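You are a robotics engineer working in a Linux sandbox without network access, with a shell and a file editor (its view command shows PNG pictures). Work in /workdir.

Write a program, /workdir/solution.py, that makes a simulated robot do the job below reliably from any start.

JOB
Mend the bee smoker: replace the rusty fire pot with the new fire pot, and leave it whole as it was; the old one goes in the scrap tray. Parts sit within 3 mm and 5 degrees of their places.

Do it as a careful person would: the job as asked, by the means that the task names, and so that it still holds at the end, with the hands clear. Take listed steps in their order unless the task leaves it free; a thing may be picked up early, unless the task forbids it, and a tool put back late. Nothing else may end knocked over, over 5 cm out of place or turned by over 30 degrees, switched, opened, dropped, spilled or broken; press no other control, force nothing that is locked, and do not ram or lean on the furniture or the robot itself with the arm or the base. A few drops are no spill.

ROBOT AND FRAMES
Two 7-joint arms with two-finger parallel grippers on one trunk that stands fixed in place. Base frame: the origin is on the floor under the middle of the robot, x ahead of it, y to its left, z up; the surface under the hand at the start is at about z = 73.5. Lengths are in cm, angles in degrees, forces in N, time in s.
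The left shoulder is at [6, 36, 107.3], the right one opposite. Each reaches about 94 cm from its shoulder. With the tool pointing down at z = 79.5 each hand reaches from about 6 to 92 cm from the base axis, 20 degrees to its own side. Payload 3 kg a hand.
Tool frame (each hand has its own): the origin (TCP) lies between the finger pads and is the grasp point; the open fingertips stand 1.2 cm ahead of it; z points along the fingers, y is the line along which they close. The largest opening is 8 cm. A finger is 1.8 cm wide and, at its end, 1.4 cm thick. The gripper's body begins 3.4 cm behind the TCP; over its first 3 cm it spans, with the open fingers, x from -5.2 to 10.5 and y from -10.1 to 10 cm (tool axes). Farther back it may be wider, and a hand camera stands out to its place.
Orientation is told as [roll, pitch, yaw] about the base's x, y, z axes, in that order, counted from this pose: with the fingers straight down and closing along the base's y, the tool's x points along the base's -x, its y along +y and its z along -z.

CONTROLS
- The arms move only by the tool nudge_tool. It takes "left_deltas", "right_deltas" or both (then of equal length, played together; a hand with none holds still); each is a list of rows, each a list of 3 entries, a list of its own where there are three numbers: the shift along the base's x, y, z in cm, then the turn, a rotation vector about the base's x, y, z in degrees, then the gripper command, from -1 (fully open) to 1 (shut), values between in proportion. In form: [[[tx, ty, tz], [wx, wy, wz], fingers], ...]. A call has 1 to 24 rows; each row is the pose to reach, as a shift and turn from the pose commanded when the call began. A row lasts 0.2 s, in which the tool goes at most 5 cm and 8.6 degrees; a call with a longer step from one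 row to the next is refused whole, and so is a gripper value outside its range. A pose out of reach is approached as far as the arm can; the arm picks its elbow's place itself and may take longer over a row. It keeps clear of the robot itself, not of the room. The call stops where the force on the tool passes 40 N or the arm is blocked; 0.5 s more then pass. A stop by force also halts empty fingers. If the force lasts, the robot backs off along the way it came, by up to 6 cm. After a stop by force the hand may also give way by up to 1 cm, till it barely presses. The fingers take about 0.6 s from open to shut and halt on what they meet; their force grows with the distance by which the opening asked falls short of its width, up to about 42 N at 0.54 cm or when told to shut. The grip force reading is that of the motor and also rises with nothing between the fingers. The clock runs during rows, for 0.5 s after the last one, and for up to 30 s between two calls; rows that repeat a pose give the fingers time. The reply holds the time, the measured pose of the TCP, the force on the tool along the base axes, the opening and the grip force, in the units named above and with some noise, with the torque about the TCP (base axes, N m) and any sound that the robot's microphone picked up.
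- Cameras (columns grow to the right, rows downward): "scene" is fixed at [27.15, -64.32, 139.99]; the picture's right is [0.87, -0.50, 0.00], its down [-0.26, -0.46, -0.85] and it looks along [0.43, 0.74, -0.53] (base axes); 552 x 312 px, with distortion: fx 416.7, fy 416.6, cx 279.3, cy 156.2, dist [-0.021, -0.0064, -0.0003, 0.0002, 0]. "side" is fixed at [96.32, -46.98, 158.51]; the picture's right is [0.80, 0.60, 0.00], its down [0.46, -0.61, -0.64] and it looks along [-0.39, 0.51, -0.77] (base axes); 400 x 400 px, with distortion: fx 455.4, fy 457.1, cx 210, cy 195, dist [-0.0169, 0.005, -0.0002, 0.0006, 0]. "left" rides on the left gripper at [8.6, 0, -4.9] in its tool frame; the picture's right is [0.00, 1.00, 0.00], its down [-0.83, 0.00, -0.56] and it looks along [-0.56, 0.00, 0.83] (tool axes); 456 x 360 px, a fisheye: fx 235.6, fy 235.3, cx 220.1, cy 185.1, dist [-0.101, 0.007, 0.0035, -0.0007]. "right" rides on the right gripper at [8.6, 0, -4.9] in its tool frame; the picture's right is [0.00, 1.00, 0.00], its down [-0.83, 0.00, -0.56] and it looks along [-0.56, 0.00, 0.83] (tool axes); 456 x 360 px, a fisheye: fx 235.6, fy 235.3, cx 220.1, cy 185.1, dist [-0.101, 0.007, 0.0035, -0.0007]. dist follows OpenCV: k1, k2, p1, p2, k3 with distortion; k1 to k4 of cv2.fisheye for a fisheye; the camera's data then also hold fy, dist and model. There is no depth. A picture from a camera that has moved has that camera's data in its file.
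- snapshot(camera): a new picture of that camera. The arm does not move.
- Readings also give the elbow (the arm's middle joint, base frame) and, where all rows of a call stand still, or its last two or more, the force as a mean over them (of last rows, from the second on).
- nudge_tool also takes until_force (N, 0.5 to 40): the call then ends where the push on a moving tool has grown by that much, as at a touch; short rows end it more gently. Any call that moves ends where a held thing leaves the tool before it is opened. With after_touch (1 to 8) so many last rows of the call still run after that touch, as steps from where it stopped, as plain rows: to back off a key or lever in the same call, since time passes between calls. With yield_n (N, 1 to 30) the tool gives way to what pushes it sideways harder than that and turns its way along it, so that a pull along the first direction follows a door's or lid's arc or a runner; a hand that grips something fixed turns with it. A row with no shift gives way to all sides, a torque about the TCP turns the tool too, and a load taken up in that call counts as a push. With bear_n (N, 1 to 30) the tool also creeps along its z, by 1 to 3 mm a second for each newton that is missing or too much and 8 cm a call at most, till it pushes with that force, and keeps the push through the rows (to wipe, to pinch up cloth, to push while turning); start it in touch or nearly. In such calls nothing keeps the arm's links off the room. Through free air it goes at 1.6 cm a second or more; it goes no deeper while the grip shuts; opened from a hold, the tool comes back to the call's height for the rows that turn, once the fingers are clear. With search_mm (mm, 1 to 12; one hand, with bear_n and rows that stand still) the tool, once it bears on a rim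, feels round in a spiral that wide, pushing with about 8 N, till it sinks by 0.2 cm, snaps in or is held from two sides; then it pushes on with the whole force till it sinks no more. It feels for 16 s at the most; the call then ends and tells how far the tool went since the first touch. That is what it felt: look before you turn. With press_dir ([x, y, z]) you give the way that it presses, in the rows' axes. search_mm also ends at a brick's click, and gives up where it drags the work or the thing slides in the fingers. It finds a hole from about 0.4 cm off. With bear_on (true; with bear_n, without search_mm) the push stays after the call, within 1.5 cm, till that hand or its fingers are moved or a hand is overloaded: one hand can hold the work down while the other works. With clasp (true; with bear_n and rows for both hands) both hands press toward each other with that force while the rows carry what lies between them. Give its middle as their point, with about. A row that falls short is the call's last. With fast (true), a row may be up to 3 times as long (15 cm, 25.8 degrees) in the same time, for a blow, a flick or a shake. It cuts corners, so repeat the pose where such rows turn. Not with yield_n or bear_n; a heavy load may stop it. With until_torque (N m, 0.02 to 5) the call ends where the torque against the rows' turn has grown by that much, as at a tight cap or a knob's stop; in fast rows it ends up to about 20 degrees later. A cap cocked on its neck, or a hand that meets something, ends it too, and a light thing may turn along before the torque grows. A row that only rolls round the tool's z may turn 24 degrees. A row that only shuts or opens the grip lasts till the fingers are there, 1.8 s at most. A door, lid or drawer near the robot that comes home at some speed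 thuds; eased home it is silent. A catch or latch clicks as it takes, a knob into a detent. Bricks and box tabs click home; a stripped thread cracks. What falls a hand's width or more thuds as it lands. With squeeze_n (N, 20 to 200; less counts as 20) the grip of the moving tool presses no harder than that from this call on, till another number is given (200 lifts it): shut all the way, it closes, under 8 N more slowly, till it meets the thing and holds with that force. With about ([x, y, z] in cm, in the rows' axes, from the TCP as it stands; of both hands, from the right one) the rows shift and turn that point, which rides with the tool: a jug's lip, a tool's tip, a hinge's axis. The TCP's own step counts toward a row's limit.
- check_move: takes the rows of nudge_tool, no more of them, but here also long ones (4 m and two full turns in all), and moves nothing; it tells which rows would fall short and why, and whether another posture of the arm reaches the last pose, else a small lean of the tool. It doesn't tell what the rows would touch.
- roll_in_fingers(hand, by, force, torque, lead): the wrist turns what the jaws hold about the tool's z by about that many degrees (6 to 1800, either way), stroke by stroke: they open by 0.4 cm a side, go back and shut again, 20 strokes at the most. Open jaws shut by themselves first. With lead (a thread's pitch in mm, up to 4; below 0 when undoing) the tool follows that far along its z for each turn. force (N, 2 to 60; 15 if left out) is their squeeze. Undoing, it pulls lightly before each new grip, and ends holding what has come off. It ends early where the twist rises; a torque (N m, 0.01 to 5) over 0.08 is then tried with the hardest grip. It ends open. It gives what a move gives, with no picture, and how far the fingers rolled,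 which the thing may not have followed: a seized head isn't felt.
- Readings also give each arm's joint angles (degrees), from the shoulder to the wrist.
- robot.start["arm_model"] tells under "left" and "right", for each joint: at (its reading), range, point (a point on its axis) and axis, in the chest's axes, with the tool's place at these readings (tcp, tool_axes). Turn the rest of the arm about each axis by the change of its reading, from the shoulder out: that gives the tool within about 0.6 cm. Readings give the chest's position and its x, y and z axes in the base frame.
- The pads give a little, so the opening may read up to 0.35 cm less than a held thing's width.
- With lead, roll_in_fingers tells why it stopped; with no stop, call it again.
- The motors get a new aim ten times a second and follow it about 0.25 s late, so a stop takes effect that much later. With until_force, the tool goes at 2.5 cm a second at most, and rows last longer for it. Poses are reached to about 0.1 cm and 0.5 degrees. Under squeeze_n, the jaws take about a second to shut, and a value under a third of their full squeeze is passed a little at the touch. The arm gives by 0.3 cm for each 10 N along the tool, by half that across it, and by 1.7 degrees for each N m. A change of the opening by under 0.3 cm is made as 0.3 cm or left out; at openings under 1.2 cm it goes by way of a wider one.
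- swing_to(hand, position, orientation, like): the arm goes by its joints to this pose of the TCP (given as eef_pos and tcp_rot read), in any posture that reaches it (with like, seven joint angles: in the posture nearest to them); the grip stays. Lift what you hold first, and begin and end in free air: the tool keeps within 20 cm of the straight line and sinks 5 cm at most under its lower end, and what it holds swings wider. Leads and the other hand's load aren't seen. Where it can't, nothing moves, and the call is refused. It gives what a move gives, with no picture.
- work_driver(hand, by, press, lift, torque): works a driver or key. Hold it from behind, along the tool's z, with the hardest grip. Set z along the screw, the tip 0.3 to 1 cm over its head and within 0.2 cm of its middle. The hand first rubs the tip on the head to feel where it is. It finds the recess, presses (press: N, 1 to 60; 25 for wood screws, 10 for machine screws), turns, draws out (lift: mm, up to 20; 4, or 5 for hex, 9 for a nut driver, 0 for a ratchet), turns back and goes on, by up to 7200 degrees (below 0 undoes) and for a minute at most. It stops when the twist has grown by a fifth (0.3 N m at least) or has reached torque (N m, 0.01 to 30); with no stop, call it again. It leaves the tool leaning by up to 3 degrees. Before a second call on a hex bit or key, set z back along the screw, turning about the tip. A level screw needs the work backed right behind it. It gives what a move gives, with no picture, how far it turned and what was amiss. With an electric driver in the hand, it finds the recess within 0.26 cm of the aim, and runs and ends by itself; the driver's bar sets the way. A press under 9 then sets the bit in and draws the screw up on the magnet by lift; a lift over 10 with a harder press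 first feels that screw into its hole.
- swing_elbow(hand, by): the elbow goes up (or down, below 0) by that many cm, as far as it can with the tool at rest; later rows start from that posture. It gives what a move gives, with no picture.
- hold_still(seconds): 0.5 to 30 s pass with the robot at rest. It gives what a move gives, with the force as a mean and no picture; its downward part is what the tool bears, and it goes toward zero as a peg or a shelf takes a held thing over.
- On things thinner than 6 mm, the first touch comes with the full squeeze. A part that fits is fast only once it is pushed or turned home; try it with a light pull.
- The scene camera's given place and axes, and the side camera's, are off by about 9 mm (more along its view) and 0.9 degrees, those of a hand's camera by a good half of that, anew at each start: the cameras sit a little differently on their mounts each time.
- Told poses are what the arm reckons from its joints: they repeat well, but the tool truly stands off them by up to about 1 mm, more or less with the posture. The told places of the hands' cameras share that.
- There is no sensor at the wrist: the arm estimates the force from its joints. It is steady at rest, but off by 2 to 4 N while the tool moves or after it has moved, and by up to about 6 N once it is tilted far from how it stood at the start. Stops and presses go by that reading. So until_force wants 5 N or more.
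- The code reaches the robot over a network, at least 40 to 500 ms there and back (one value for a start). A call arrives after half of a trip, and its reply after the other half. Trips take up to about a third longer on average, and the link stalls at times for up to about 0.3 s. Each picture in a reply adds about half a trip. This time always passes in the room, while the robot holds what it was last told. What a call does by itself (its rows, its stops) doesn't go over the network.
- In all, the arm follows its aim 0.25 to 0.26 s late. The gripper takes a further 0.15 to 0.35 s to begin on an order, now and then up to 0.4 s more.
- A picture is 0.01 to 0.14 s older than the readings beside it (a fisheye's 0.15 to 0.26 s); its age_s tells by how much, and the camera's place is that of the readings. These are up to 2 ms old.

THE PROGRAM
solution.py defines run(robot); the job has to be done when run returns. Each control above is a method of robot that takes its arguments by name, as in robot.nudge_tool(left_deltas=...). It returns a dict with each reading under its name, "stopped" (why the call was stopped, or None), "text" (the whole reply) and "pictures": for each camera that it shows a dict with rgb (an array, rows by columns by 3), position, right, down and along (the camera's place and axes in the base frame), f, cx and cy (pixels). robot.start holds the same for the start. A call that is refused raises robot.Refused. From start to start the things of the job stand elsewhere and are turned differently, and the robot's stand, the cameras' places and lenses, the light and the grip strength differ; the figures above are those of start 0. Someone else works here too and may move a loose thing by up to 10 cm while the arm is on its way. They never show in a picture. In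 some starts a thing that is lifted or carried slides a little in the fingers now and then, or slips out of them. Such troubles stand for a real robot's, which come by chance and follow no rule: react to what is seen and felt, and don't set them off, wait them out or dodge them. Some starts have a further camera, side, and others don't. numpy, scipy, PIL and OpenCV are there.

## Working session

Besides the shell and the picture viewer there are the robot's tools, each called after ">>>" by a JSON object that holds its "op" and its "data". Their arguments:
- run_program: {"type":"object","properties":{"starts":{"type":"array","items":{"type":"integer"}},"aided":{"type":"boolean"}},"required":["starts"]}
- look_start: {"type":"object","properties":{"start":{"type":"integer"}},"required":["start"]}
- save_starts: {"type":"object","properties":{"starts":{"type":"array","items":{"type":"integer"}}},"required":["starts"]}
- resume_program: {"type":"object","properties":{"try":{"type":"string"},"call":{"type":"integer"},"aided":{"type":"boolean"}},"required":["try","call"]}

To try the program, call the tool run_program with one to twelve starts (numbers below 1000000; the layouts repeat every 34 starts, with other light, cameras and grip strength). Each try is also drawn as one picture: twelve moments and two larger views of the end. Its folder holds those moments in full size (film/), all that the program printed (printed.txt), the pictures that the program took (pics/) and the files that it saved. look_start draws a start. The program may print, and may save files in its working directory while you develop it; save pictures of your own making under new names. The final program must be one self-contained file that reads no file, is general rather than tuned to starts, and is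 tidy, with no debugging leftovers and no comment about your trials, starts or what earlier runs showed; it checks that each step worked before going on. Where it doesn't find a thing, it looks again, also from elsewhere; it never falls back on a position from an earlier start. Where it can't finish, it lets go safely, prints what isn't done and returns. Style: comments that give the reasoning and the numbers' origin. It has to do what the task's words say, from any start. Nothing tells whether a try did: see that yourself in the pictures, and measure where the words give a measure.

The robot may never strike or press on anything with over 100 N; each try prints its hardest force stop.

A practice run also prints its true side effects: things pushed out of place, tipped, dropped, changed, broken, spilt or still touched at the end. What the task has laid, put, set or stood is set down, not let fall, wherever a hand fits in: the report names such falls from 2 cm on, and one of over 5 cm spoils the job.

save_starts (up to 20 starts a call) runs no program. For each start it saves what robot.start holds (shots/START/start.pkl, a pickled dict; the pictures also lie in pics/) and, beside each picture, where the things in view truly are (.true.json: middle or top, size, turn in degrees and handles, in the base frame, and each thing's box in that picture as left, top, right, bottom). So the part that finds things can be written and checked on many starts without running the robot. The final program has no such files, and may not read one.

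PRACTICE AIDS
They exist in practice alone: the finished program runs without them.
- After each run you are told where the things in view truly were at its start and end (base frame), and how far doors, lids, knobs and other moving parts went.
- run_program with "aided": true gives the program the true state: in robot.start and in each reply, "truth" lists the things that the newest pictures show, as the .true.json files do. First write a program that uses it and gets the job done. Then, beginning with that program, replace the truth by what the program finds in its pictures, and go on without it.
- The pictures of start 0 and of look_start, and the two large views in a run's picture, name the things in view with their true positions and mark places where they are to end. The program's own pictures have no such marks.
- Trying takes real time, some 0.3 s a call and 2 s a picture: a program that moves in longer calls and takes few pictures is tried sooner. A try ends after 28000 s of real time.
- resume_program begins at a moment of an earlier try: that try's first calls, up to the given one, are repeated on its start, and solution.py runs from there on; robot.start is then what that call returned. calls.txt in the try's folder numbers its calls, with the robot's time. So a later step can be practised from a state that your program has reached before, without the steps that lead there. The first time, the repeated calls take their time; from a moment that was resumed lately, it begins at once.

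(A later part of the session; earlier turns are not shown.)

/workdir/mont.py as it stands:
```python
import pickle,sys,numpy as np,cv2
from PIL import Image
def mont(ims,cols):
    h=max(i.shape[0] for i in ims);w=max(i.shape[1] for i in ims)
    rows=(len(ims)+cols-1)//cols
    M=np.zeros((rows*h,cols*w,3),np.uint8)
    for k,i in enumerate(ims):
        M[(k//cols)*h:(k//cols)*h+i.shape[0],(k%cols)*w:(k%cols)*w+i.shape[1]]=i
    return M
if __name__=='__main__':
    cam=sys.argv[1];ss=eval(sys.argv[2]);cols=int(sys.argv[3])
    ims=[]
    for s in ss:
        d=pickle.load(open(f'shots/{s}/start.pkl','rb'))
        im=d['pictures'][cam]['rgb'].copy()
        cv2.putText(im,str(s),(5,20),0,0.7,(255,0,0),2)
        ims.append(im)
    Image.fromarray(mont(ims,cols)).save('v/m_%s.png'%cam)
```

View /workdir/v/m_scene.png

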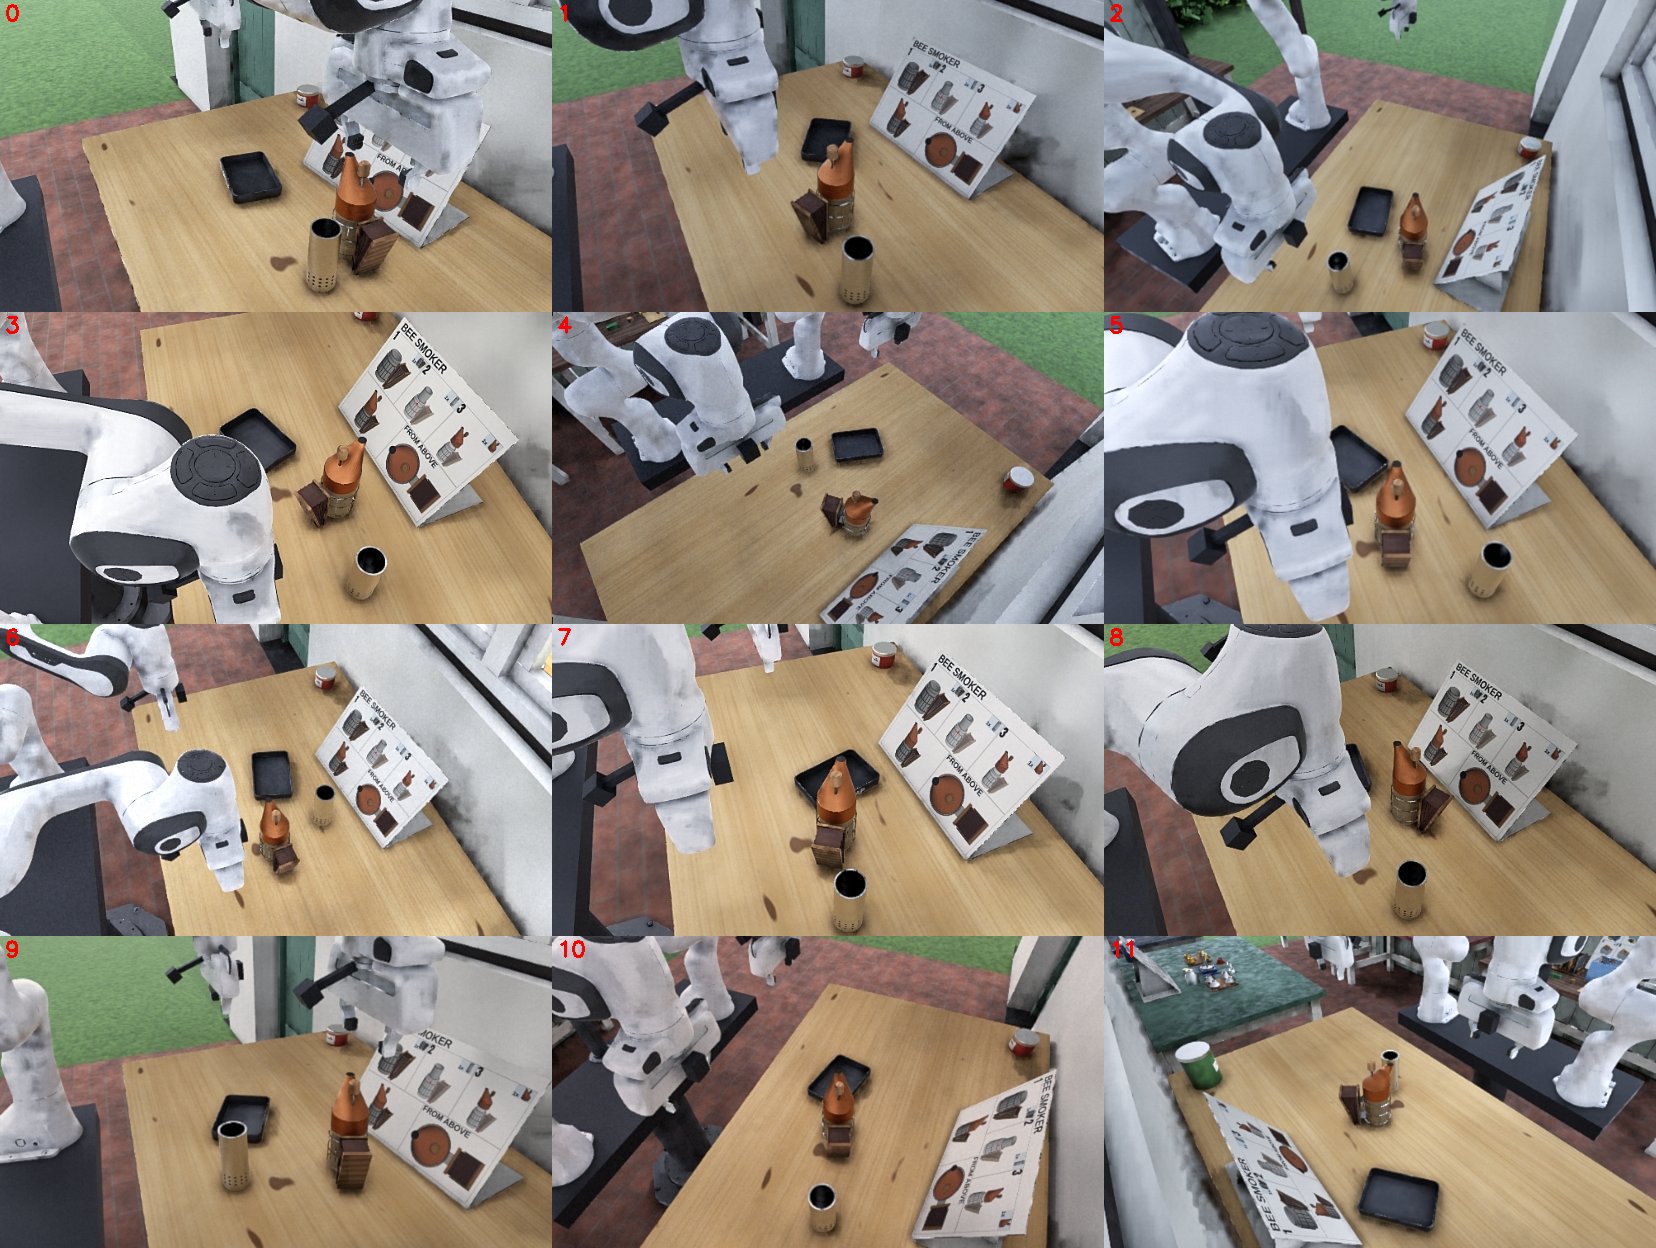

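View /workdir/v/m_right.png

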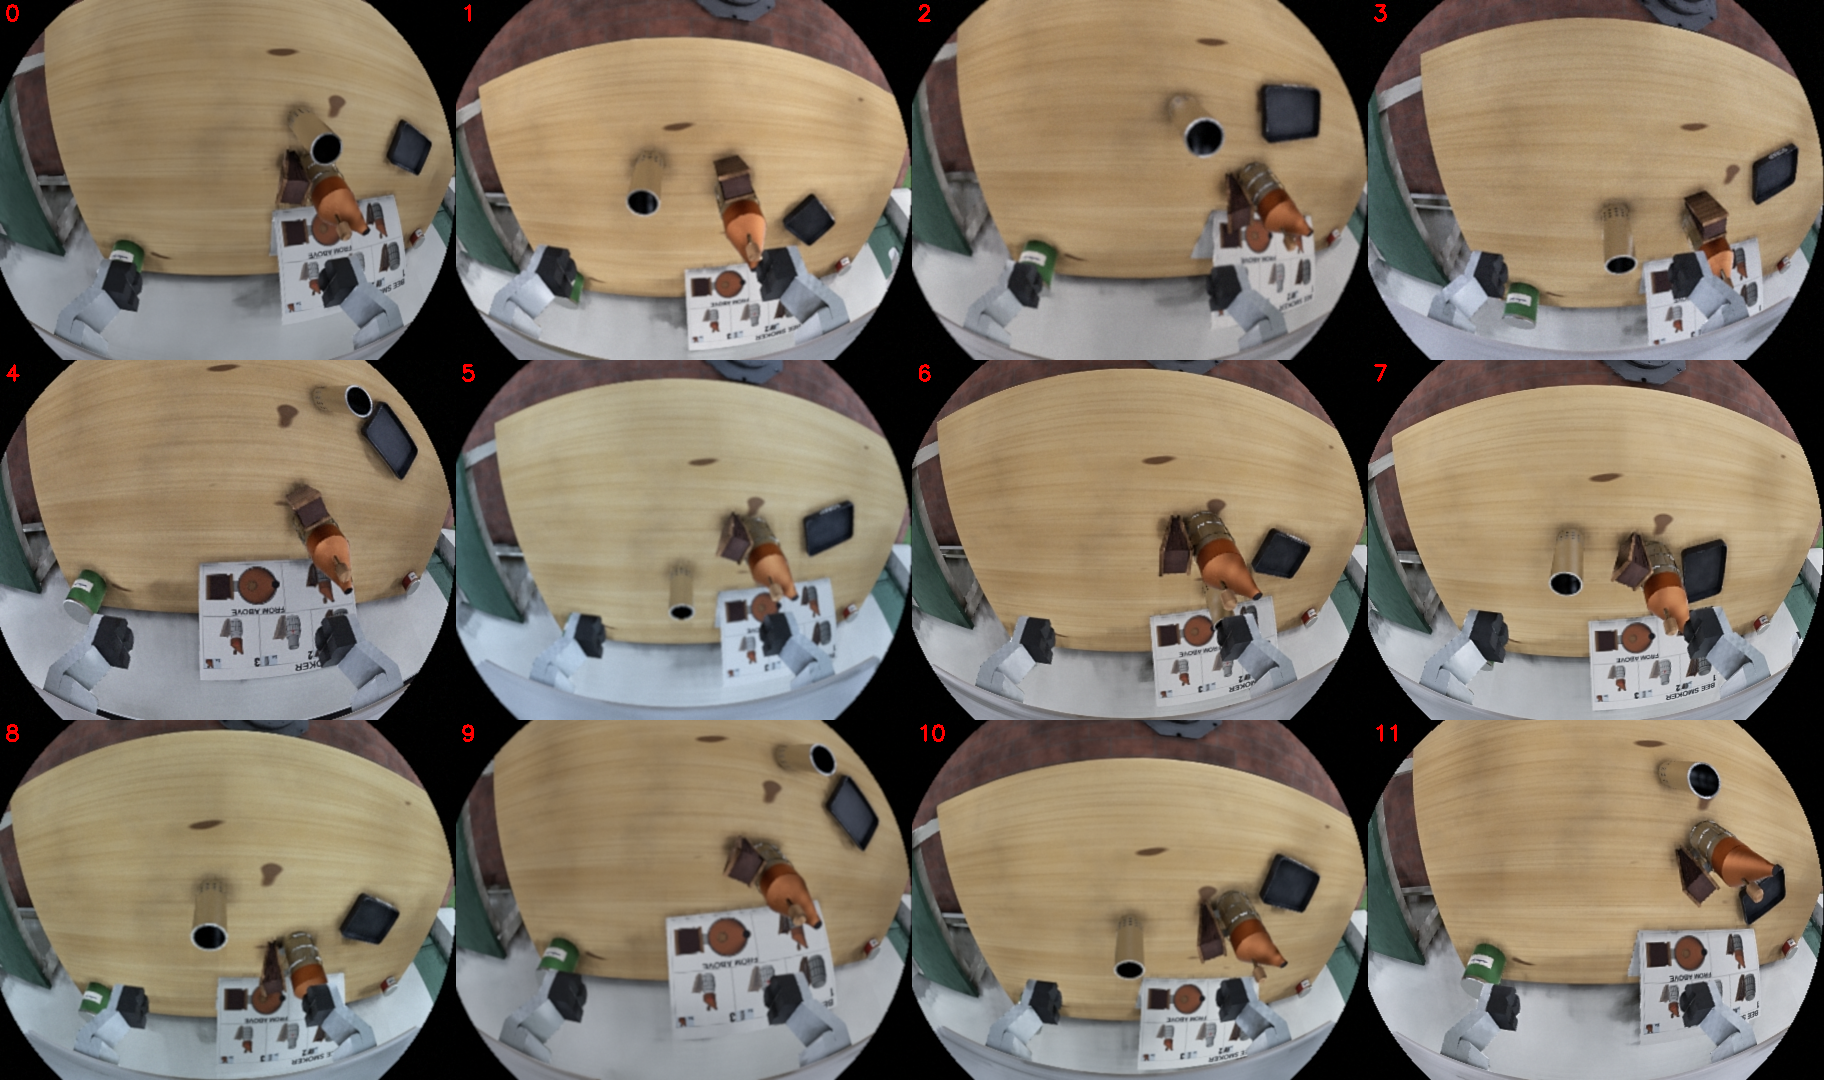

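```bash
cd /workdir; cat > crop.py <<'E'
import pickle,json,numpy as np,cv2
from PIL import Image
from mont import mont
ims=[]
for s in range(34):
    d=pickle.load(open(f'shots/{s}/start.pkl','rb'))
    for cam in ['scene','side']:
        T={t['name']:t for t in json.load(open(f'shots/{s}/pics/000_{cam}.true.json'))['things']}
        if 'bee smoker' in T and 'smoker nozzle' in T:
            a=T['bee smoker']['box'];b=T['smoker nozzle']['box']
            x0,y0,x1,y1=min(a[0],b[0]),min(a[1],b[1]),max(a[2],b[2]),max(a[3],b[3])
            r=max(x1-x0,y1-y0)//2+5;cx=(x0+x1)//2;cy=(y0+y1)//2
            im=np.pad(d['pictures'][cam]['rgb'],((100,100),(100,100),(0,0)))[cy-r+100:cy+r+100,cx-r+100:cx+r+100]
            ims.append((r,s,cam,cv2.resize(im,(450,450),interpolation=cv2.INTER_CUBIC)))
ims.sort(key=lambda t:-t[0])
print([(a,b,c) for a,b,c,_ in ims[:12]])
Image.fromarray(mont([i[3] for i in ims[:12]],4)).save('v/a.png')
d=pickle.load(open(f'shots/7/start.pkl','rb'))
Image.fromarray(cv2.resize(d['pictures']['scene']['rgb'][20:260,310:550],None,fx=4,fy=4,interpolation=cv2.INTER_CUBIC)).save('v/b.png')
E
python3 crop.py
```

```text
[(68, 12, 'side'), (67, 0, 'scene'), (66, 18, 'side'), (65, 22, 'side'), (63, 0, 'side'), (63, 9, 'scene'), (62, 7, 'scene'), (62, 13, 'scene'), (62, 26, 'scene'), (60, 31, 'side'), (59, 33, 'side'), (58, 1, 'scene')]
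```

View /workdir/v/a.png

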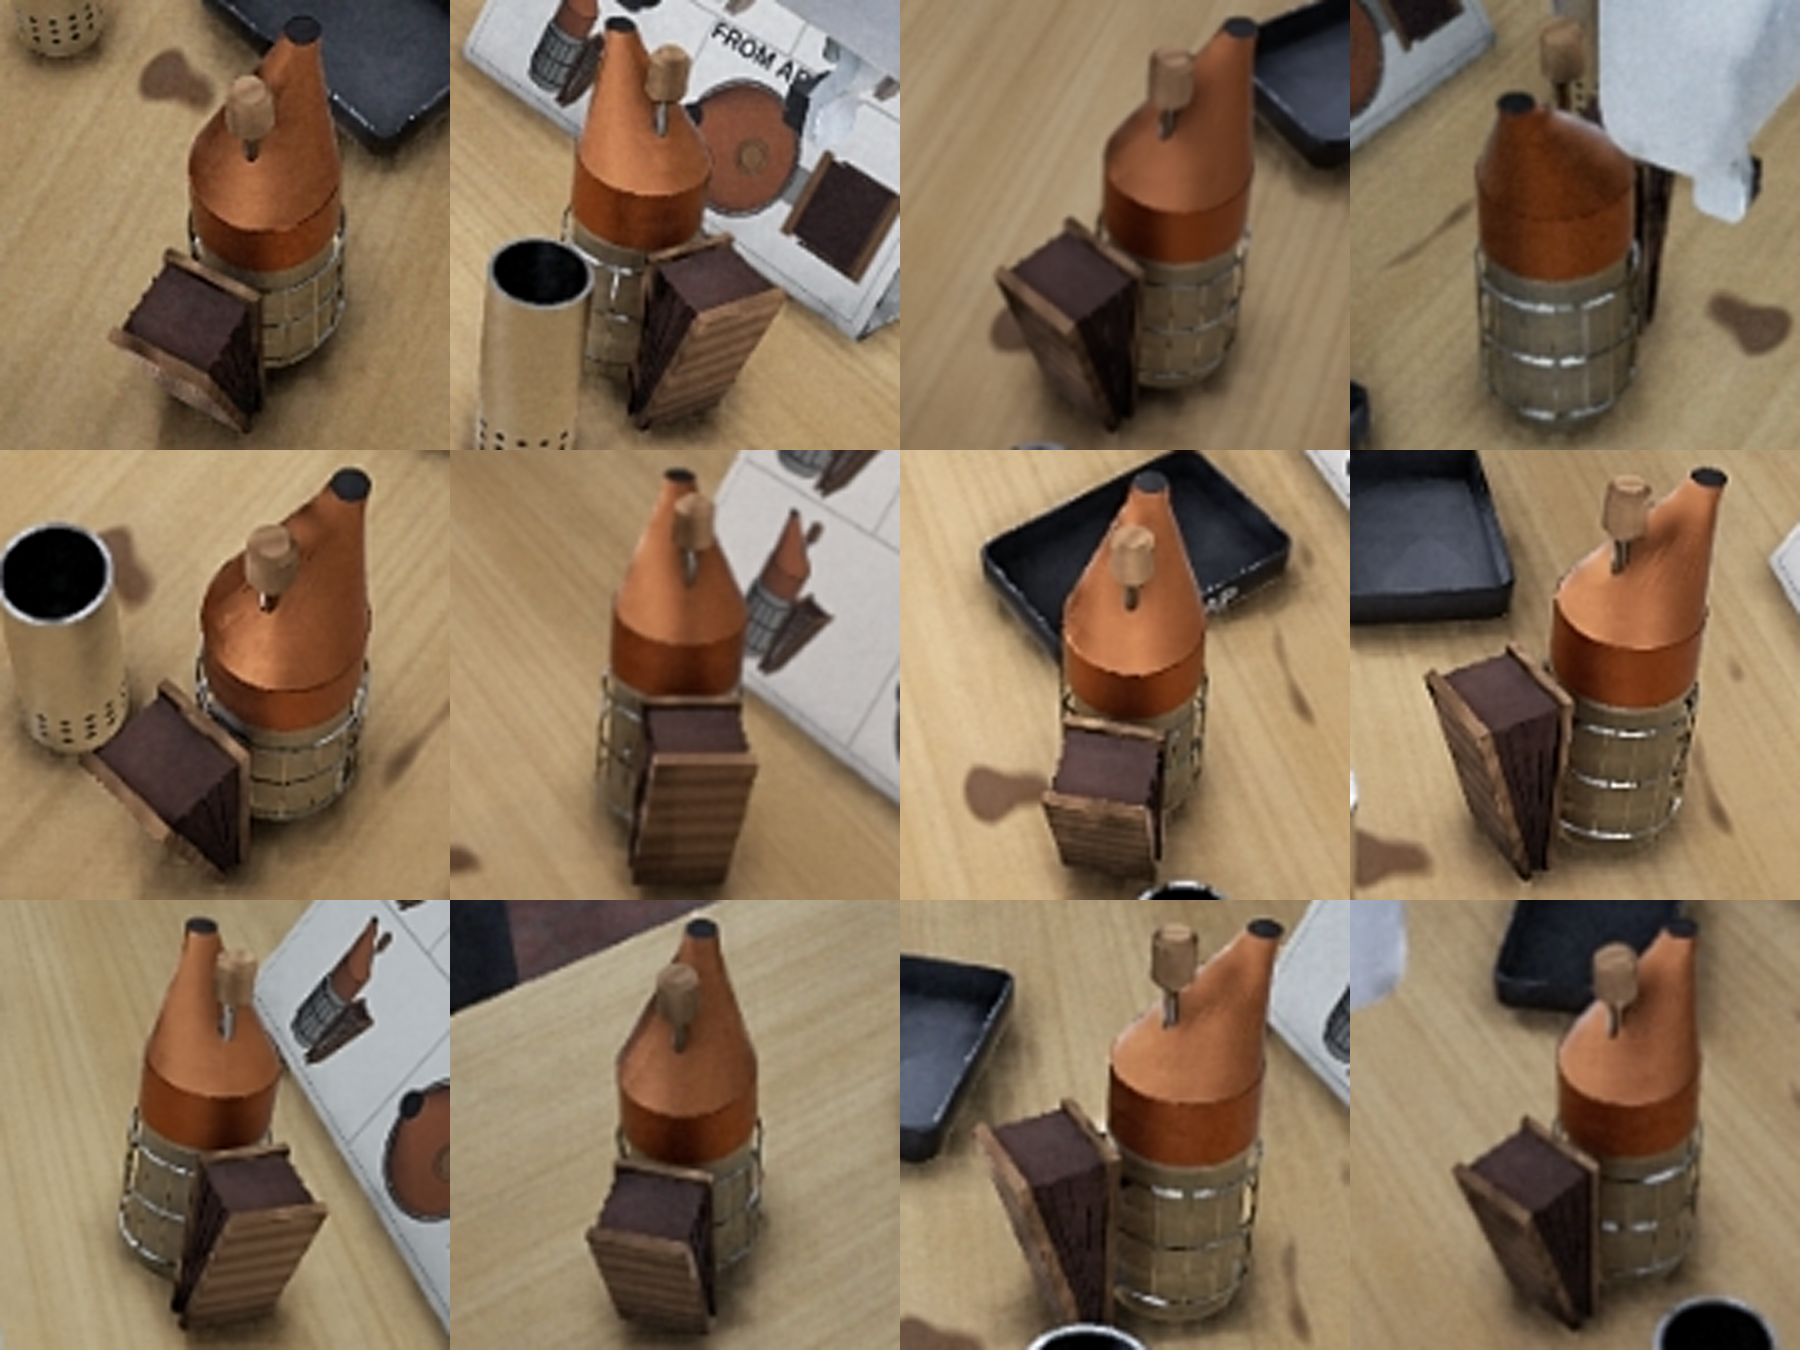

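View /workdir/v/b.png

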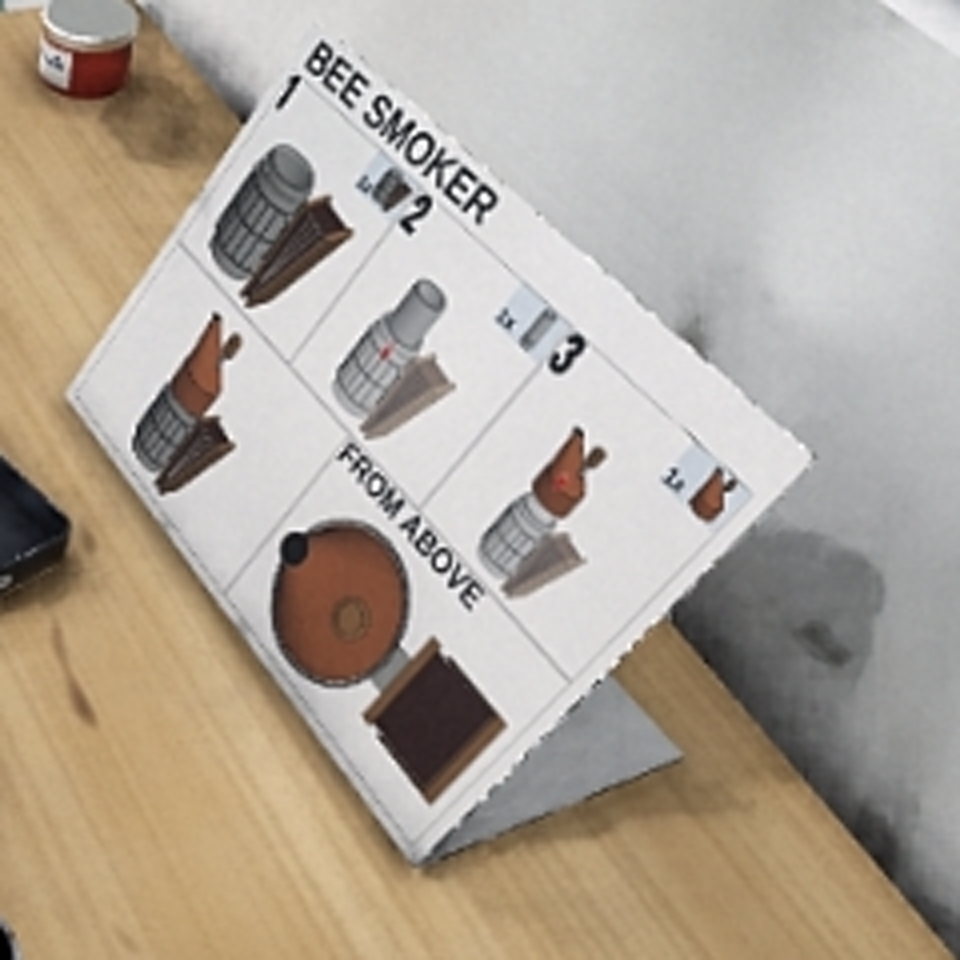

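```bash
cd /workdir; cat > lib0.py <<'E'
import numpy as np, pickle, time
from scipy.spatial.transform import Rotation as Rot
R0=np.diag([-1.,1,-1])
def rot(rpy): return Rot.from_euler('xyz',rpy,degrees=True).as_matrix()@R0
def Rz(a): return Rot.from_euler('z',a,degrees=True).as_matrix()
def Ry(a): return Rot.from_euler('y',a,degrees=True).as_matrix()
class Bot:
    def __init__(s,robot):
        s.r=robot; s.last=robot.start; s.log=[]
        s.p={h:np.array(s.last[h+'_eef_pos'],float) for h in('left','right')}
        s.R={h:rot(s.last[h+'_tcp_rot']) for h in('left','right')}
        s.g={h:(-1 if s.last[h+'_width']>7.5 else 1) for h in('left','right')}
        s.truth={}
        s.note(s.last)
    def note(s,o):
        s.last=o
        for t in o.get('truth',[]) or []:
            s.truth[t['name']]=t
        return o
    def show(s,h,tag=''):
        o=s.last
        print(tag,h,'t',o['clock'],o[h+'_eef_pos'],o[h+'_tcp_rot'],'F',o[h+'_force'],'T',o[h+'_wrist_torque'],'w',o[h+'_width'],'gf',o[h+'_grip_force'],o['stopped'],list(o['pictures']))
    def go(s,h,p=None,R=None,g=None,step=4,dstep=8,hold=0,**kw):
        p=s.p[h] if p is None else np.array(p,float); R=s.R[h] if R is None else R
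        if g is not None: s.g[h]=g
        d=p-s.p[h]; w=Rot.from_matrix(R@s.R[h].T).as_rotvec(degrees=True)
        n=max(1,int(np.ceil(max(np.linalg.norm(d)/step,np.linalg.norm(w)/dstep))))
        k=0
        while k<n:
            m=min(24-hold,n-k)
            rows=[[list(d*i/n),list(w*i/n),s.g[h]] for i in range(1,m+1)]
            rows+=[rows[-1]]*hold
            o=s.note(s.r.nudge_tool(**{h+'_deltas':rows},**kw))
            s.p[h]=s.p[h]+d*m/n; s.R[h]=Rot.from_rotvec(w*m/n,degrees=True).as_matrix()@s.R[h]
            k+=m
            if o['stopped']:
                s.p[h]=np.array(o[h+'_eef_pos']); s.R[h]=rot(o[h+'_tcp_rot']); break
        s.show(h,'go')
        return o
    def snap(s,c,tag=''):
        o=s.note(s.r.snapshot(camera=c)); s.log.append((tag,c,o['pictures'][c],{k:v for k,v in o.items() if k!='pictures'}))
        pickle.dump(s.log,open('log.pkl','wb'))
        return o['pictures'][c]
E
cat > e1.py <<'E'
def run(robot):
    b=Bot(robot)
    print(robot.start['truth'])
    print([a for a in dir(robot) if not a.startswith('_')])
    T=b.truth
    sm=T['bee smoker']; yaw=sm['yaw']; ex=Rz(yaw)[:,0]
    c=np.array(sm['centre'])-3.75*ex
    h='right'
    b.go('left',[45,40,115])
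    print(b.last['text'])
    b.go(h,[c[0]-8,c[1],108],R0); b.snap(h)
    print(b.last['text'])
    b.go(h,[c[0]-8,c[1],101],R0); b.snap(h)
    for y in (-60,0,60,90):
        R=Rz(y)@Ry(-35)@R0
        tgt=np.array([c[0],c[1],92])
        cam=tgt-R@np.array([-.56,0,.83])*17
        p=cam-R@np.array([8.6,0,-4.9])
        b.go(h,[b.p[h][0],b.p[h][1],108])
        b.go(h,[p[0],p[1],108],R)
        b.go(h,p,R); b.snap(h)
    b.go(h,[b.p[h][0],b.p[h][1],108])
    for y in (0,):
        R=Rz(y)@Ry(34)@R0
        tgt=np.array([c[0],c[1],97])
        cam=tgt-R@np.array([-.56,0,.83])*17
        p=cam-R@np.array([8.6,0,-4.9])
        b.go(h,p,R); b.snap(h)
    b.snap('scene'); b.snap('side')
E
cat lib0.py e1.py > solution.py
```

```text
(no output)
```

>>> {"op": "run_program", "data": {"starts": [19], "aided": true}}

```text
start 19: the program ran to its end; ended at 27 s after 26 calls; force stops 0; side effects: none; picture: runs/003_start19/film.png
truly, at the start (base frame, cm): bee smoker middle [69.6, -11.0, 79.9], turned -89.0 degrees; new fire pot middle [66.7, -32.9, 80.7], turned -101.0 degrees; smoker nozzle middle [69.5, -7.0, 91.0], turned -89.0 degrees; porch scrap top [75.4, 13.1, 73.9], turned -64.0 degrees; scrap tray middle [75.4, 13.1, 75.0], turned -64.0 degrees
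truly, at the end (base frame, cm): bee smoker middle [69.6, -11.0, 79.9], turned -89.0 degrees; new fire pot middle [66.7, -32.9, 80.7], turned -101.0 degrees; smoker nozzle middle [69.5, -7.0, 91.0], turned -89.0 degrees; porch scrap top [75.4, 13.1, 73.9], turned -64.0 degrees; scrap tray middle [75.4, 13.1, 75.0], turned -64.0 degrees; smoker leaflet middle [104.5, -14.8, 86.8], turned -109.0 degrees

left_joint angles: [5.4, -30.8, -9.5, 136.9, -4.7, 73.4, -1.3]
left_elbow: [-3.0, 38.19, 138.59]
right_eef_pos: [44.72, -27.24, 108.81]
right_tcp_rot: [0.0, 0.1, 0.0]
right_force: [0.5, -0.8, 0.1]
right_wrist_torque: [0.03, 0.03, -0.09]
right_width: 7.99
right_grip_force: 0.1
right_joint angles: [6.1, -27.5, 6.1, 143.6, 3.1, 63.8, 10.1]
right_elbow: [-1.28, -35.92, 139.1]
left joints allow a turn about the tool's z of: [260.0, -130.0]
chest position: [0.0, -0.03, 107.3]
chest axes: [[1.0, 0.0001, -0.0001], [-0.0001, 1.0, 0.0001], [0.0001, -0.0001, 1.0]]
go right t 4.0 [61.46, -7.21, 108.03] [-0.2, 0.2, 0.0] F [-0.2, 0.5, 0.2] T [0.0, -0.15, -0.06] w 7.99 gf 0.1 None []
taken
go right t 5.0 [61.54, -7.25, 101.04] [0.0, 0.0, 0.0] F [0.2, -1.8, 0.5] T [0.25, -0.1, -0.07] w 7.99 gf 0.1 None []
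go right t 6.1 [61.55, -7.22, 107.94] [0.0, 0.1, 0.0] F [1.1, -0.2, -0.5] T [0.04, 0.04, 0.03] w 7.99 gf 0.2 None []
go right t 8.5 [66.44, -2.04, 107.98] [0.2, -34.7, -60.2] F [0.2, -1.0, 0.9] T [0.31, -0.02, -0.19] w 7.99 gf 0.0 None []
go right t 9.7 [66.53, -2.08, 99.03] [0.0, -34.8, -60.0] F [-0.6, -0.7, 1.5] T [0.27, 0.01, -0.07] w 7.99 gf 0.1 None []
go right t 10.9 [66.57, -2.1, 108.01] [0.0, -34.7, -60.0] F [0.1, -1.7, 1.3] T [0.26, -0.09, -0.02] w 7.99 gf 0.1 None []
go right t 13.2 [63.46, -7.35, 107.99] [0.1, -35.2, -0.1] F [0.9, -0.4, 1.2] T [0.12, 0.14, -0.02] w 7.99 gf 0.1 None []
go right t 14.4 [63.45, -7.23, 99.05] [0.2, -35.3, -0.3] F [-0.3, -0.7, 1.4] T [0.18, -0.04, -0.08] w 7.99 gf 0.1 None []
go right t 15.7 [63.46, -7.26, 107.93] [0.1, -35.1, -0.2] F [1.3, -0.4, -0.3] T [-0.02, -0.07, -0.13] w 7.99 gf 0.0 None []
go right t 17.9 [66.46, -12.47, 108.09] [0.1, -35.1, 60.1] F [0.2, 0.1, -0.3] T [-0.11, 0.0, -0.13] w 7.99 gf 0.0 None []
go right t 19.0 [66.52, -12.49, 99.03] [0.1, -35.2, 59.9] F [0.8, -1.0, -0.2] T [0.06, -0.07, 0.09] w 7.99 gf 0.0 None []
go right t 20.3 [66.48, -12.47, 107.97] [0.2, -35.0, 59.7] F [0.4, -1.7, -1.0] T [0.16, -0.17, 0.05] w 7.99 gf 0.2 None []
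go right t 21.7 [69.46, -13.26, 108.07] [0.1, -34.8, 90.2] F [0.9, -1.1, 0.8] T [-0.01, -0.1, 0.06] w 7.99 gf 0.1 None []
go right t 22.9 [69.54, -13.29, 99.09] [0.1, -34.9, 90.0] F [0.1, -1.0, -0.6] T [0.19, -0.1, 0.0] w 7.99 gf 0.0 None []
go right t 24.1 [69.56, -13.29, 108.05] [0.2, -34.8, 89.9] F [1.1, -1.0, -1.8] T [0.21, 0.0, 0.05] w 7.99 gf 0.2 None []
go right t 26.9 [72.48, -9.11, 106.0] [12.3, 14.5, 28.9] F [0.0, 0.0, -1.3] T [0.14, -0.08, 0.1] w 7.99 gf 0.0 None []
```

```bash
cd /workdir; ls -R runs/003_start19 | head -60; head -30 runs/003_start19/printed.txt; cat runs/003_start19/calls.txt | cut -c1-200; cat > ml.py <<'E'
import pickle,sys,numpy as np,cv2
from PIL import Image
from mont import mont
L=pickle.load(open(sys.argv[1]+'/log.pkl','rb'))
idx=eval(sys.argv[2]) if len(sys.argv)>2 else range(len(L))
sc=float(sys.argv[3]) if len(sys.argv)>3 else 1
cols=int(sys.argv[4]) if len(sys.argv)>4 else 4
ims=[]
for i in idx:
    im=cv2.resize(L[i][2]['rgb'],None,fx=sc,fy=sc,interpolation=cv2.INTER_CUBIC)
    cv2.putText(im,f'{i} {L[i][0]}',(5,20),0,0.6,(255,0,0),2); ims.append(im)
Image.fromarray(mont(ims,cols)).save('v/a.png')
E
python3 ml.py runs/003_start19 "range(9)" 1.3 3
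```

```text
runs/003_start19:
calls.txt
film
film.png
log.pkl
pics
printed.txt
solution.py

runs/003_start19/film:
00_0s.png
01_5s.png
02_5s.png
03_11s.png
04_11s.png
05_18s.png
06_18s.png
07_23s.png
08_23s.png
09_27s.png
10_27s.png
11_27s.png

runs/003_start19/pics:
000_left.json
000_left.png
000_right.json
000_right.png
000_scene.json
000_scene.png
000_side.json
000_side.png
003_right.json
003_right.png
006_right.json
006_right.png
010_right.json
010_right.png
015_right.json
015_right.png
020_right.json
020_right.png
024_right.json
024_right.png
028_right.json
028_right.png
029_scene.json
029_scene.png
030_side.json
030_side.png
[{'name': 'bee smoker', 'centre': [69.6, -11.0, 79.9], 'size': [15.3, 7.8, 12.8], 'yaw': -89.0, 'tilt': 0, 'foot_top_z': [73.5, 86.3]}, {'name': 'new fire pot', 'centre': [66.7, -32.9, 80.7], 'size': [5.9, 5.9, 14.5], 'yaw': -101.0, 'tilt': 0, 'foot_top_z': [73.5, 88.0]}, {'name': 'smoker nozzle', 'centre': [69.5, -7.0, 91.0], 'size': [9.2, 8.0, 12.0], 'yaw': -89.0, 'tilt': 0, 'foot_top_z': [85.0, 97.0]}, {'name': 'porch scrap', 'top': [75.4, 13.1, 73.9], 'size': [18.2, 12.2], 'yaw': -64.0}, {'name': 'scrap tray', 'centre': [75.4, 13.1, 75.0], 'size': [19.0, 13.0, 3.0], 'yaw': -64.0, 'tilt': 0, 'foot_top_z': [73.5, 76.5]}]
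['Refused', 'start']
go left t 2.0 [44.99, 40.03, 115.01] [-0.3, -0.2, 0.2] F [-0.6, -1.8, 0.2] T [0.12, 0.07, -0.2] w 7.99 gf 0.0 None []
clock: 2.0
left_eef_pos: [44.99, 40.03, 115.01]
left_tcp_rot: [-0.3, -0.2, 0.2]
left_force: [-0.6, -1.8, 0.2]
left_wrist_torque: [0.12, 0.07, -0.2]
left_width: 7.99
left_grip_force: 0.0
left_joint angles: [5.4, -30.8, -9.5, 136.9, -4.7, 73.4, -1.3]
left_elbow: [-3.0, 38.19, 138.59]
right_eef_pos: [44.72, -27.24, 108.81]
right_tcp_rot: [0.0, 0.1, 0.0]
right_force: [0.5, -0.8, 0.1]
right_wrist_torque: [0.03, 0.03, -0.09]
right_width: 7.99
right_grip_force: 0.1
right_joint angles: [6.1, -27.5, 6.1, 143.6, 3.1, 63.8, 10.1]
right_elbow: [-1.28, -35.92, 139.1]
left joints allow a turn about the tool's z of: [260.0, -130.0]
chest position: [0.0, -0.03, 107.3]
chest axes: [[1.0, 0.0001, -0.0001], [-0.0001, 1.0, 0.0001], [0.0001, -0.0001, 1.0]]
go right t 4.0 [61.46, -7.21, 108.03] [-0.2, 0.2, 0.0] F [-0.2, 0.5, 0.2] T [0.0, -0.15, -0.06] w 7.99 gf 0.1 None []
taken
go right t 5.0 [61.54, -7.25, 101.04] [0.0, 0.0, 0.0] F [0.2, -1.8, 0.5] T [0.25, -0.1, -0.07] w 7.99 gf 0.1 None []
go right t 6.1 [61.55, -7.22, 107.94] [0.0, 0.1, 0.0] F [1.1, -0.2, -0.5] T [0.04, 0.04, 0.03] w 7.99 gf 0.2 None []
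go right t 8.5 [66.44, -2.04, 107.98] [0.2, -34.7, -60.2] F [0.2, -1.0, 0.9] T [0.31, -0.02, -0.19] w 7.99 gf 0.0 None []
go right t 9.7 [66.53, -2.08, 99.03] [0.0, -34.8, -60.0] F [-0.6, -0.7, 1.5] T [0.27, 0.01, -0.07] w 7.99 gf 0.1 None []
go right t 10.9 [66.57, -2.1, 108.01] [0.0, -34.7, -60.0] F [0.1, -1.7, 1.3] T [0.26, -0.09, -0.02] w 7.99 gf 0.1 None []
1 2.0 s nudge_tool
2 4.0 s nudge_tool
3 4.0 s snapshot
4 5.0 s nudge_tool
5 5.1 s snapshot
6 6.1 s nudge_tool
7 8.5 s nudge_tool
8 9.7 s nudge_tool
9 9.7 s snapshot
10 10.9 s nudge_tool
11 13.2 s nudge_tool
12 14.4 s nudge_tool
13 14.5 s snapshot
14 15.7 s nudge_tool
15 17.9 s nudge_tool
16 19.0 s nudge_tool
17 19.1 s snapshot
18 20.3 s nudge_tool
19 21.7 s nudge_tool
20 22.9 s nudge_tool
21 22.9 s snapshot
22 24.1 s nudge_tool
23 26.9 s nudge_tool
24 27.0 s snapshot
25 27.1 s snapshot
26 27.2 s snapshot
```

View /workdir/v/a.png

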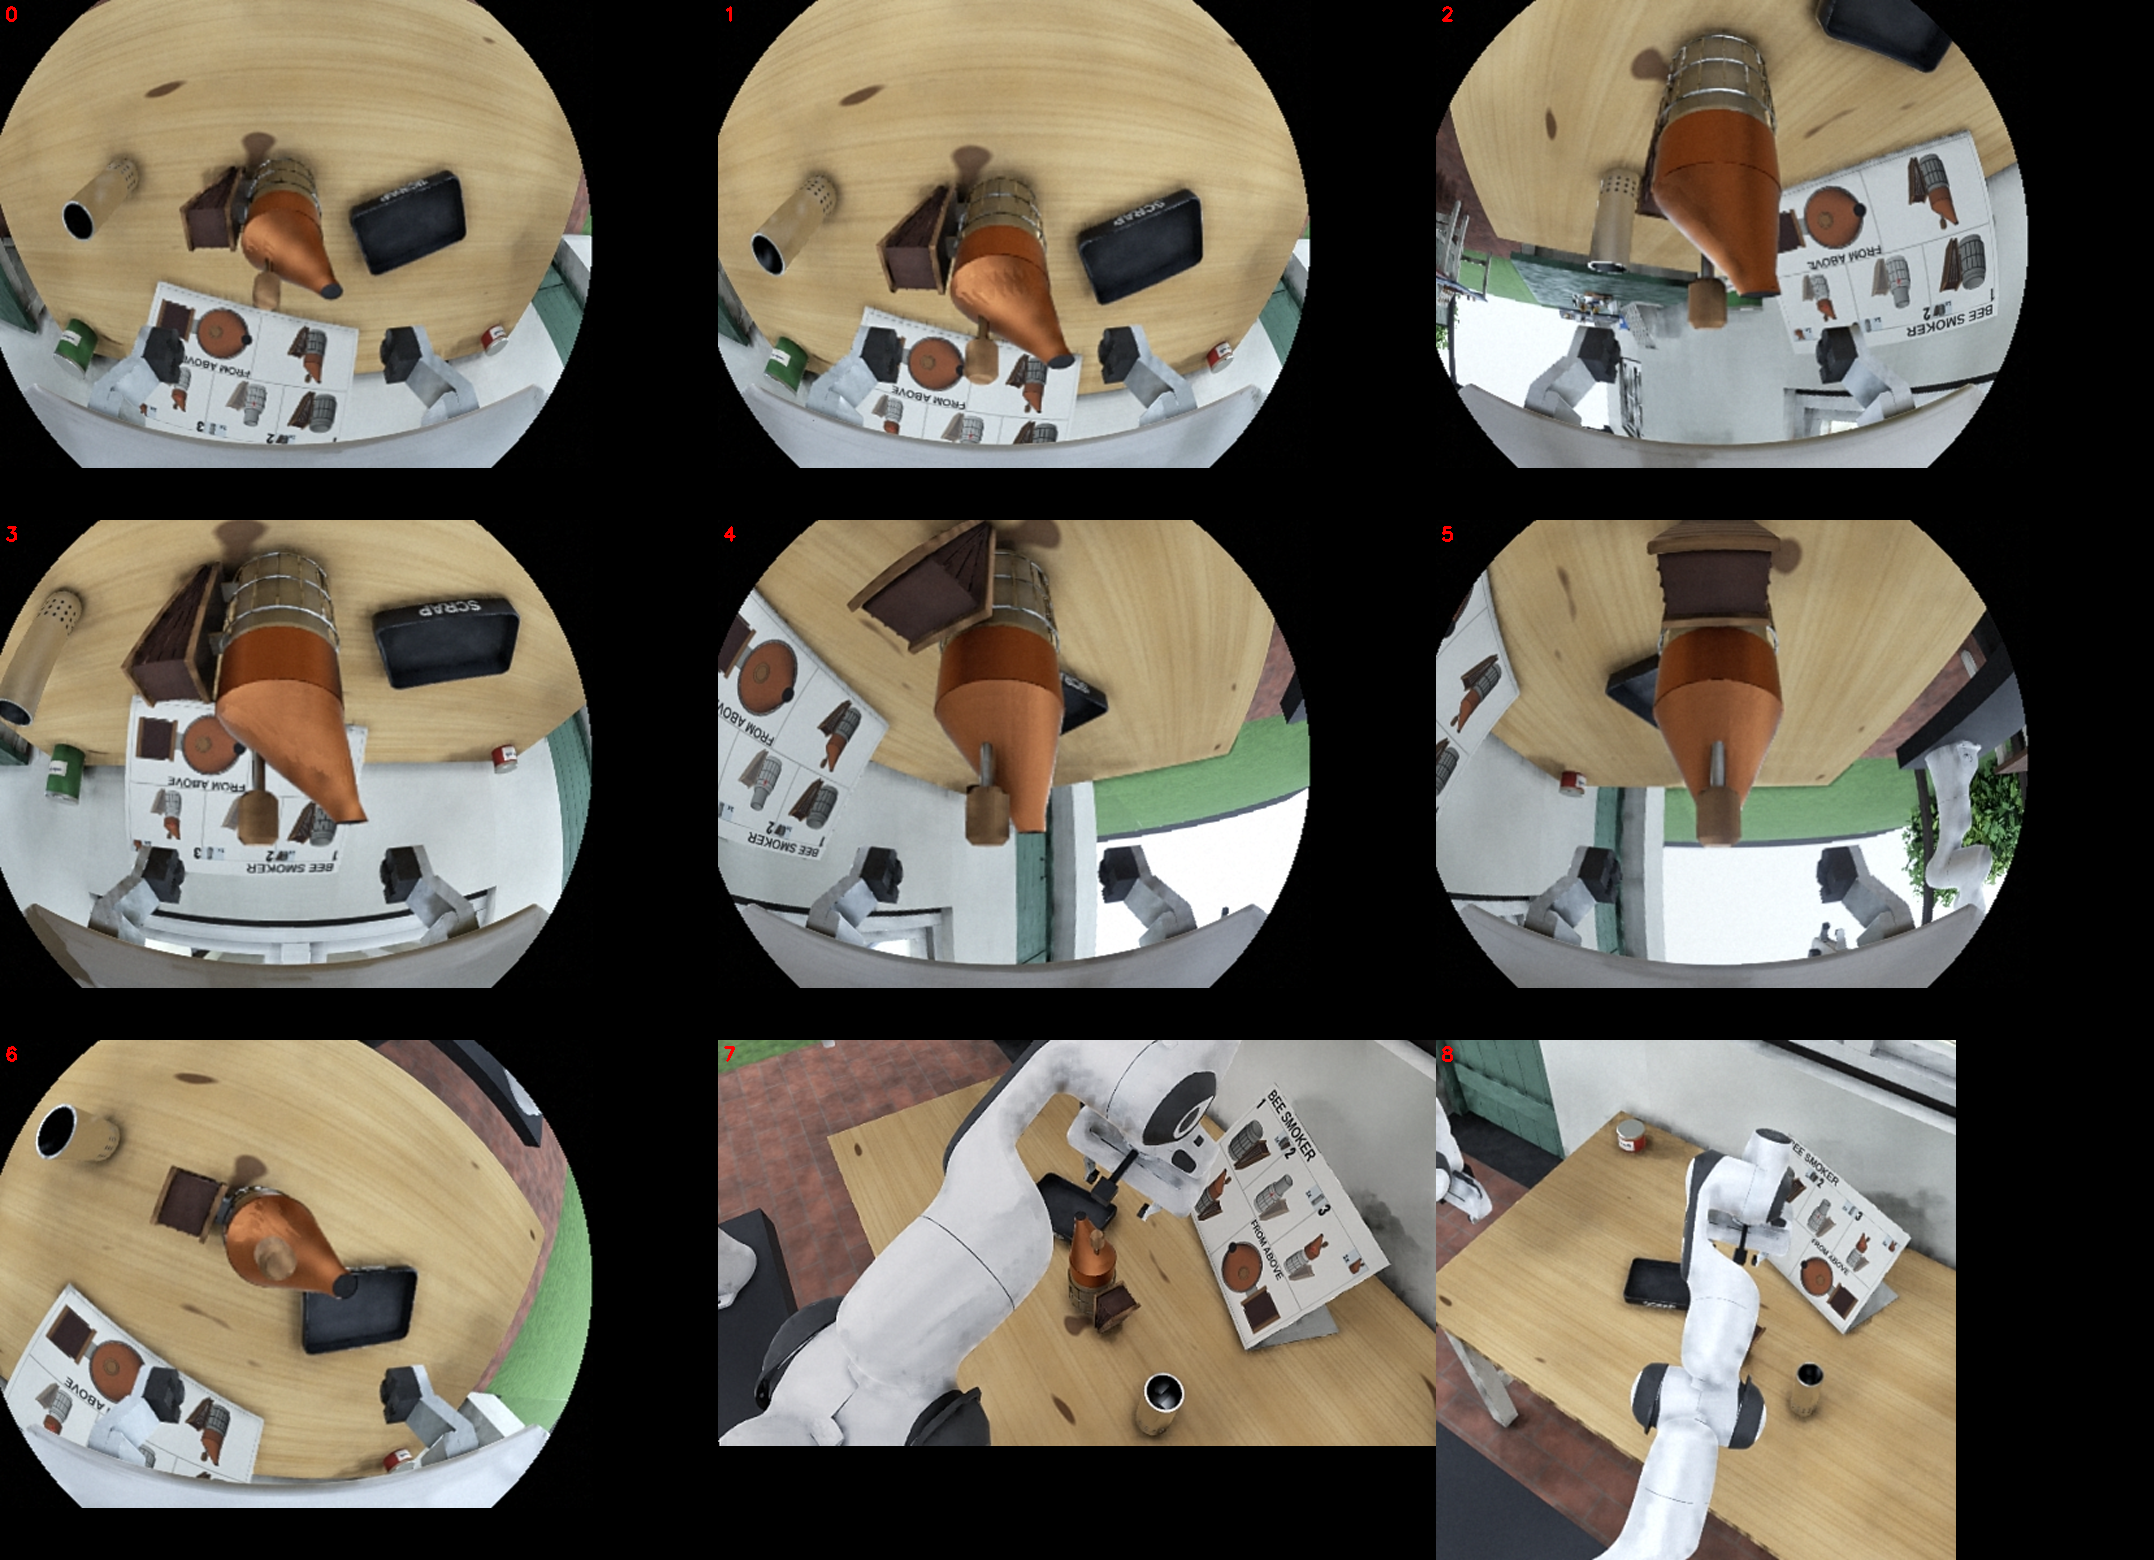

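```bash
cd /workdir; cat > cam.py <<'E'
import numpy as np, cv2, pickle
from scipy.spatial.transform import Rotation as Rot
from PIL import Image
from mont import mont
def camR(p):
    R=np.array([p['right'],p['down'],p['along']],float).T
    u,_,vt=np.linalg.svd(R); return u@vt
def proj_c(p,q):
    d=p['dist']
    if p['model']=='fisheye':
        r=np.hypot(q[...,0],q[...,1])+1e-12; t=np.arctan2(r,q[...,2]); t2=t*t
        td=t*(1+t2*(d[0]+t2*(d[1]+t2*(d[2]+t2*d[3]))))
        x=q[...,0]/r*td; y=q[...,1]/r*td
    else:
        a=q[...,0]/q[...,2]; b=q[...,1]/q[...,2]; r2=a*a+b*b
        k=1+r2*(d[0]+r2*(d[1]+r2*d[4]))
        x=a*k+2*d[2]*a*b+d[3]*(r2+2*a*a); y=b*k+d[2]*(r2+2*b*b)+2*d[3]*a*b
    return np.stack([p['f']*x+p['cx'],p['fy']*y+p['cy']],-1)
def pose(p,e=None):
    R=camR(p); t=np.array(p['position'],float)
    if e is not None:
        t=t+R@e[:3]; R=R@Rot.from_rotvec(e[3:6],degrees=True).as_matrix()
    return R,t
def proj(p,X,e=None):
    R,t=pose(p,e); return proj_c(p,(np.asarray(X,float)-t)@R)
def ray(p,uv,e=None):
    uv=np.asarray(uv,float); x=(uv[...,0]-p['cx'])/p['f']; y=(uv[...,1]-p['cy'])/p['fy']; d=p['dist']
    R,t0=pose(p,e)
    if p['model']=='fisheye':
        td=np.hypot(x,y)+1e-12; t=td.copy()
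        for _ in range(20):
            t2=t*t; t=td/(1+t2*(d[0]+t2*(d[1]+t2*(d[2]+t2*d[3]))))
        q=np.stack([x/td*np.sin(t),y/td*np.sin(t),np.cos(t)],-1)
    else:
        n=cv2.undistortPoints(np.stack([x,y],-1).reshape(-1,1,2),np.eye(3),np.array(d)).reshape(uv.shape)
        q=np.concatenate([n,np.ones(n.shape[:-1]+(1,))],-1); q/=np.linalg.norm(q,axis=-1,keepdims=True)
    return t0,q@R.T
def zoom(im,box,s,pts=(),grid=10):
    x0,y0,x1,y1=box
    M=np.array([[s,0,-(x0-0.5)*s-0.5],[0,s,-(y0-0.5)*s-0.5]])
    o=cv2.warpAffine(im,M,(int((x1-x0)*s),int((y1-y0)*s)),flags=cv2.INTER_CUBIC)
    f=lambda u,v:(int(round(M[0,0]*u+M[0,2])),int(round(M[1,1]*v+M[1,2])))
    if grid:
      for u in range(-(-x0//grid)*grid,x1,grid):
        a=f(u,0)[0]; cv2.line(o,(a,0),(a,6),(255,255,0),1); 
        if u%(2*grid)==0: cv2.putText(o,str(u),(a-10,18),0,0.4,(0,0,255),1)
      for v in range(-(-y0//grid)*grid,y1,grid):
        a=f(0,v)[1]; cv2.line(o,(0,a),(6,a),(255,255,0),1)
        if v%(2*grid)==0: cv2.putText(o,str(v),(8,a+4),0,0.4,(0,0,255),1)
    for P,col in pts:
        for u,v in np.reshape(P,(-1,2)):
            if np.isfinite(u+v) and abs(u)+abs(v)<1e4: cv2.circle(o,f(u,v),1,col,-1)
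    return o
def circ(c,r,n=60):
    a=np.linspace(0,2*np.pi,n,endpoint=False); return np.asarray(c,float)+r*np.stack([np.cos(a),np.sin(a),0*a],-1)
E
cat > t.py <<'E'
from cam import *
L=pickle.load(open('runs/003_start19/log.pkl','rb'))
yaw=np.radians(-89); ex=np.array([np.cos(yaw),np.sin(yaw),0])
c=np.array([69.6,-11,0])-3.75*ex
ims=[]
for i in [1,2,3,4,5,6]:
    p=L[i][2]
    pts=[(proj(p,circ(c+[0,0,85],3.6)),(0,255,0)),(proj(p,circ(c+[0,0,89],3.6)),(0,255,0)),(proj(p,circ(c+[0,0,73.5],3.5)),(0,255,0)),
      (proj(p,circ(c+[0,0,97]+1.0*ex,1.1,20)),(0,255,255)),(proj(p,circ(c+[0,0,94.5]+1.0*ex,1.1,20)),(0,255,255)),(proj(p,circ(c+[0,0,96]-3.8*ex,.8,20)),(0,255,255))]
    box=(140,10,310,280) if i!=1 else (140,50,310,320)
    ims.append(zoom(p['rgb'],box,3.5,pts))
Image.fromarray(mont(ims,3)).save('v/a.png')
E
python3 t.py
```

```text
(no output)
```

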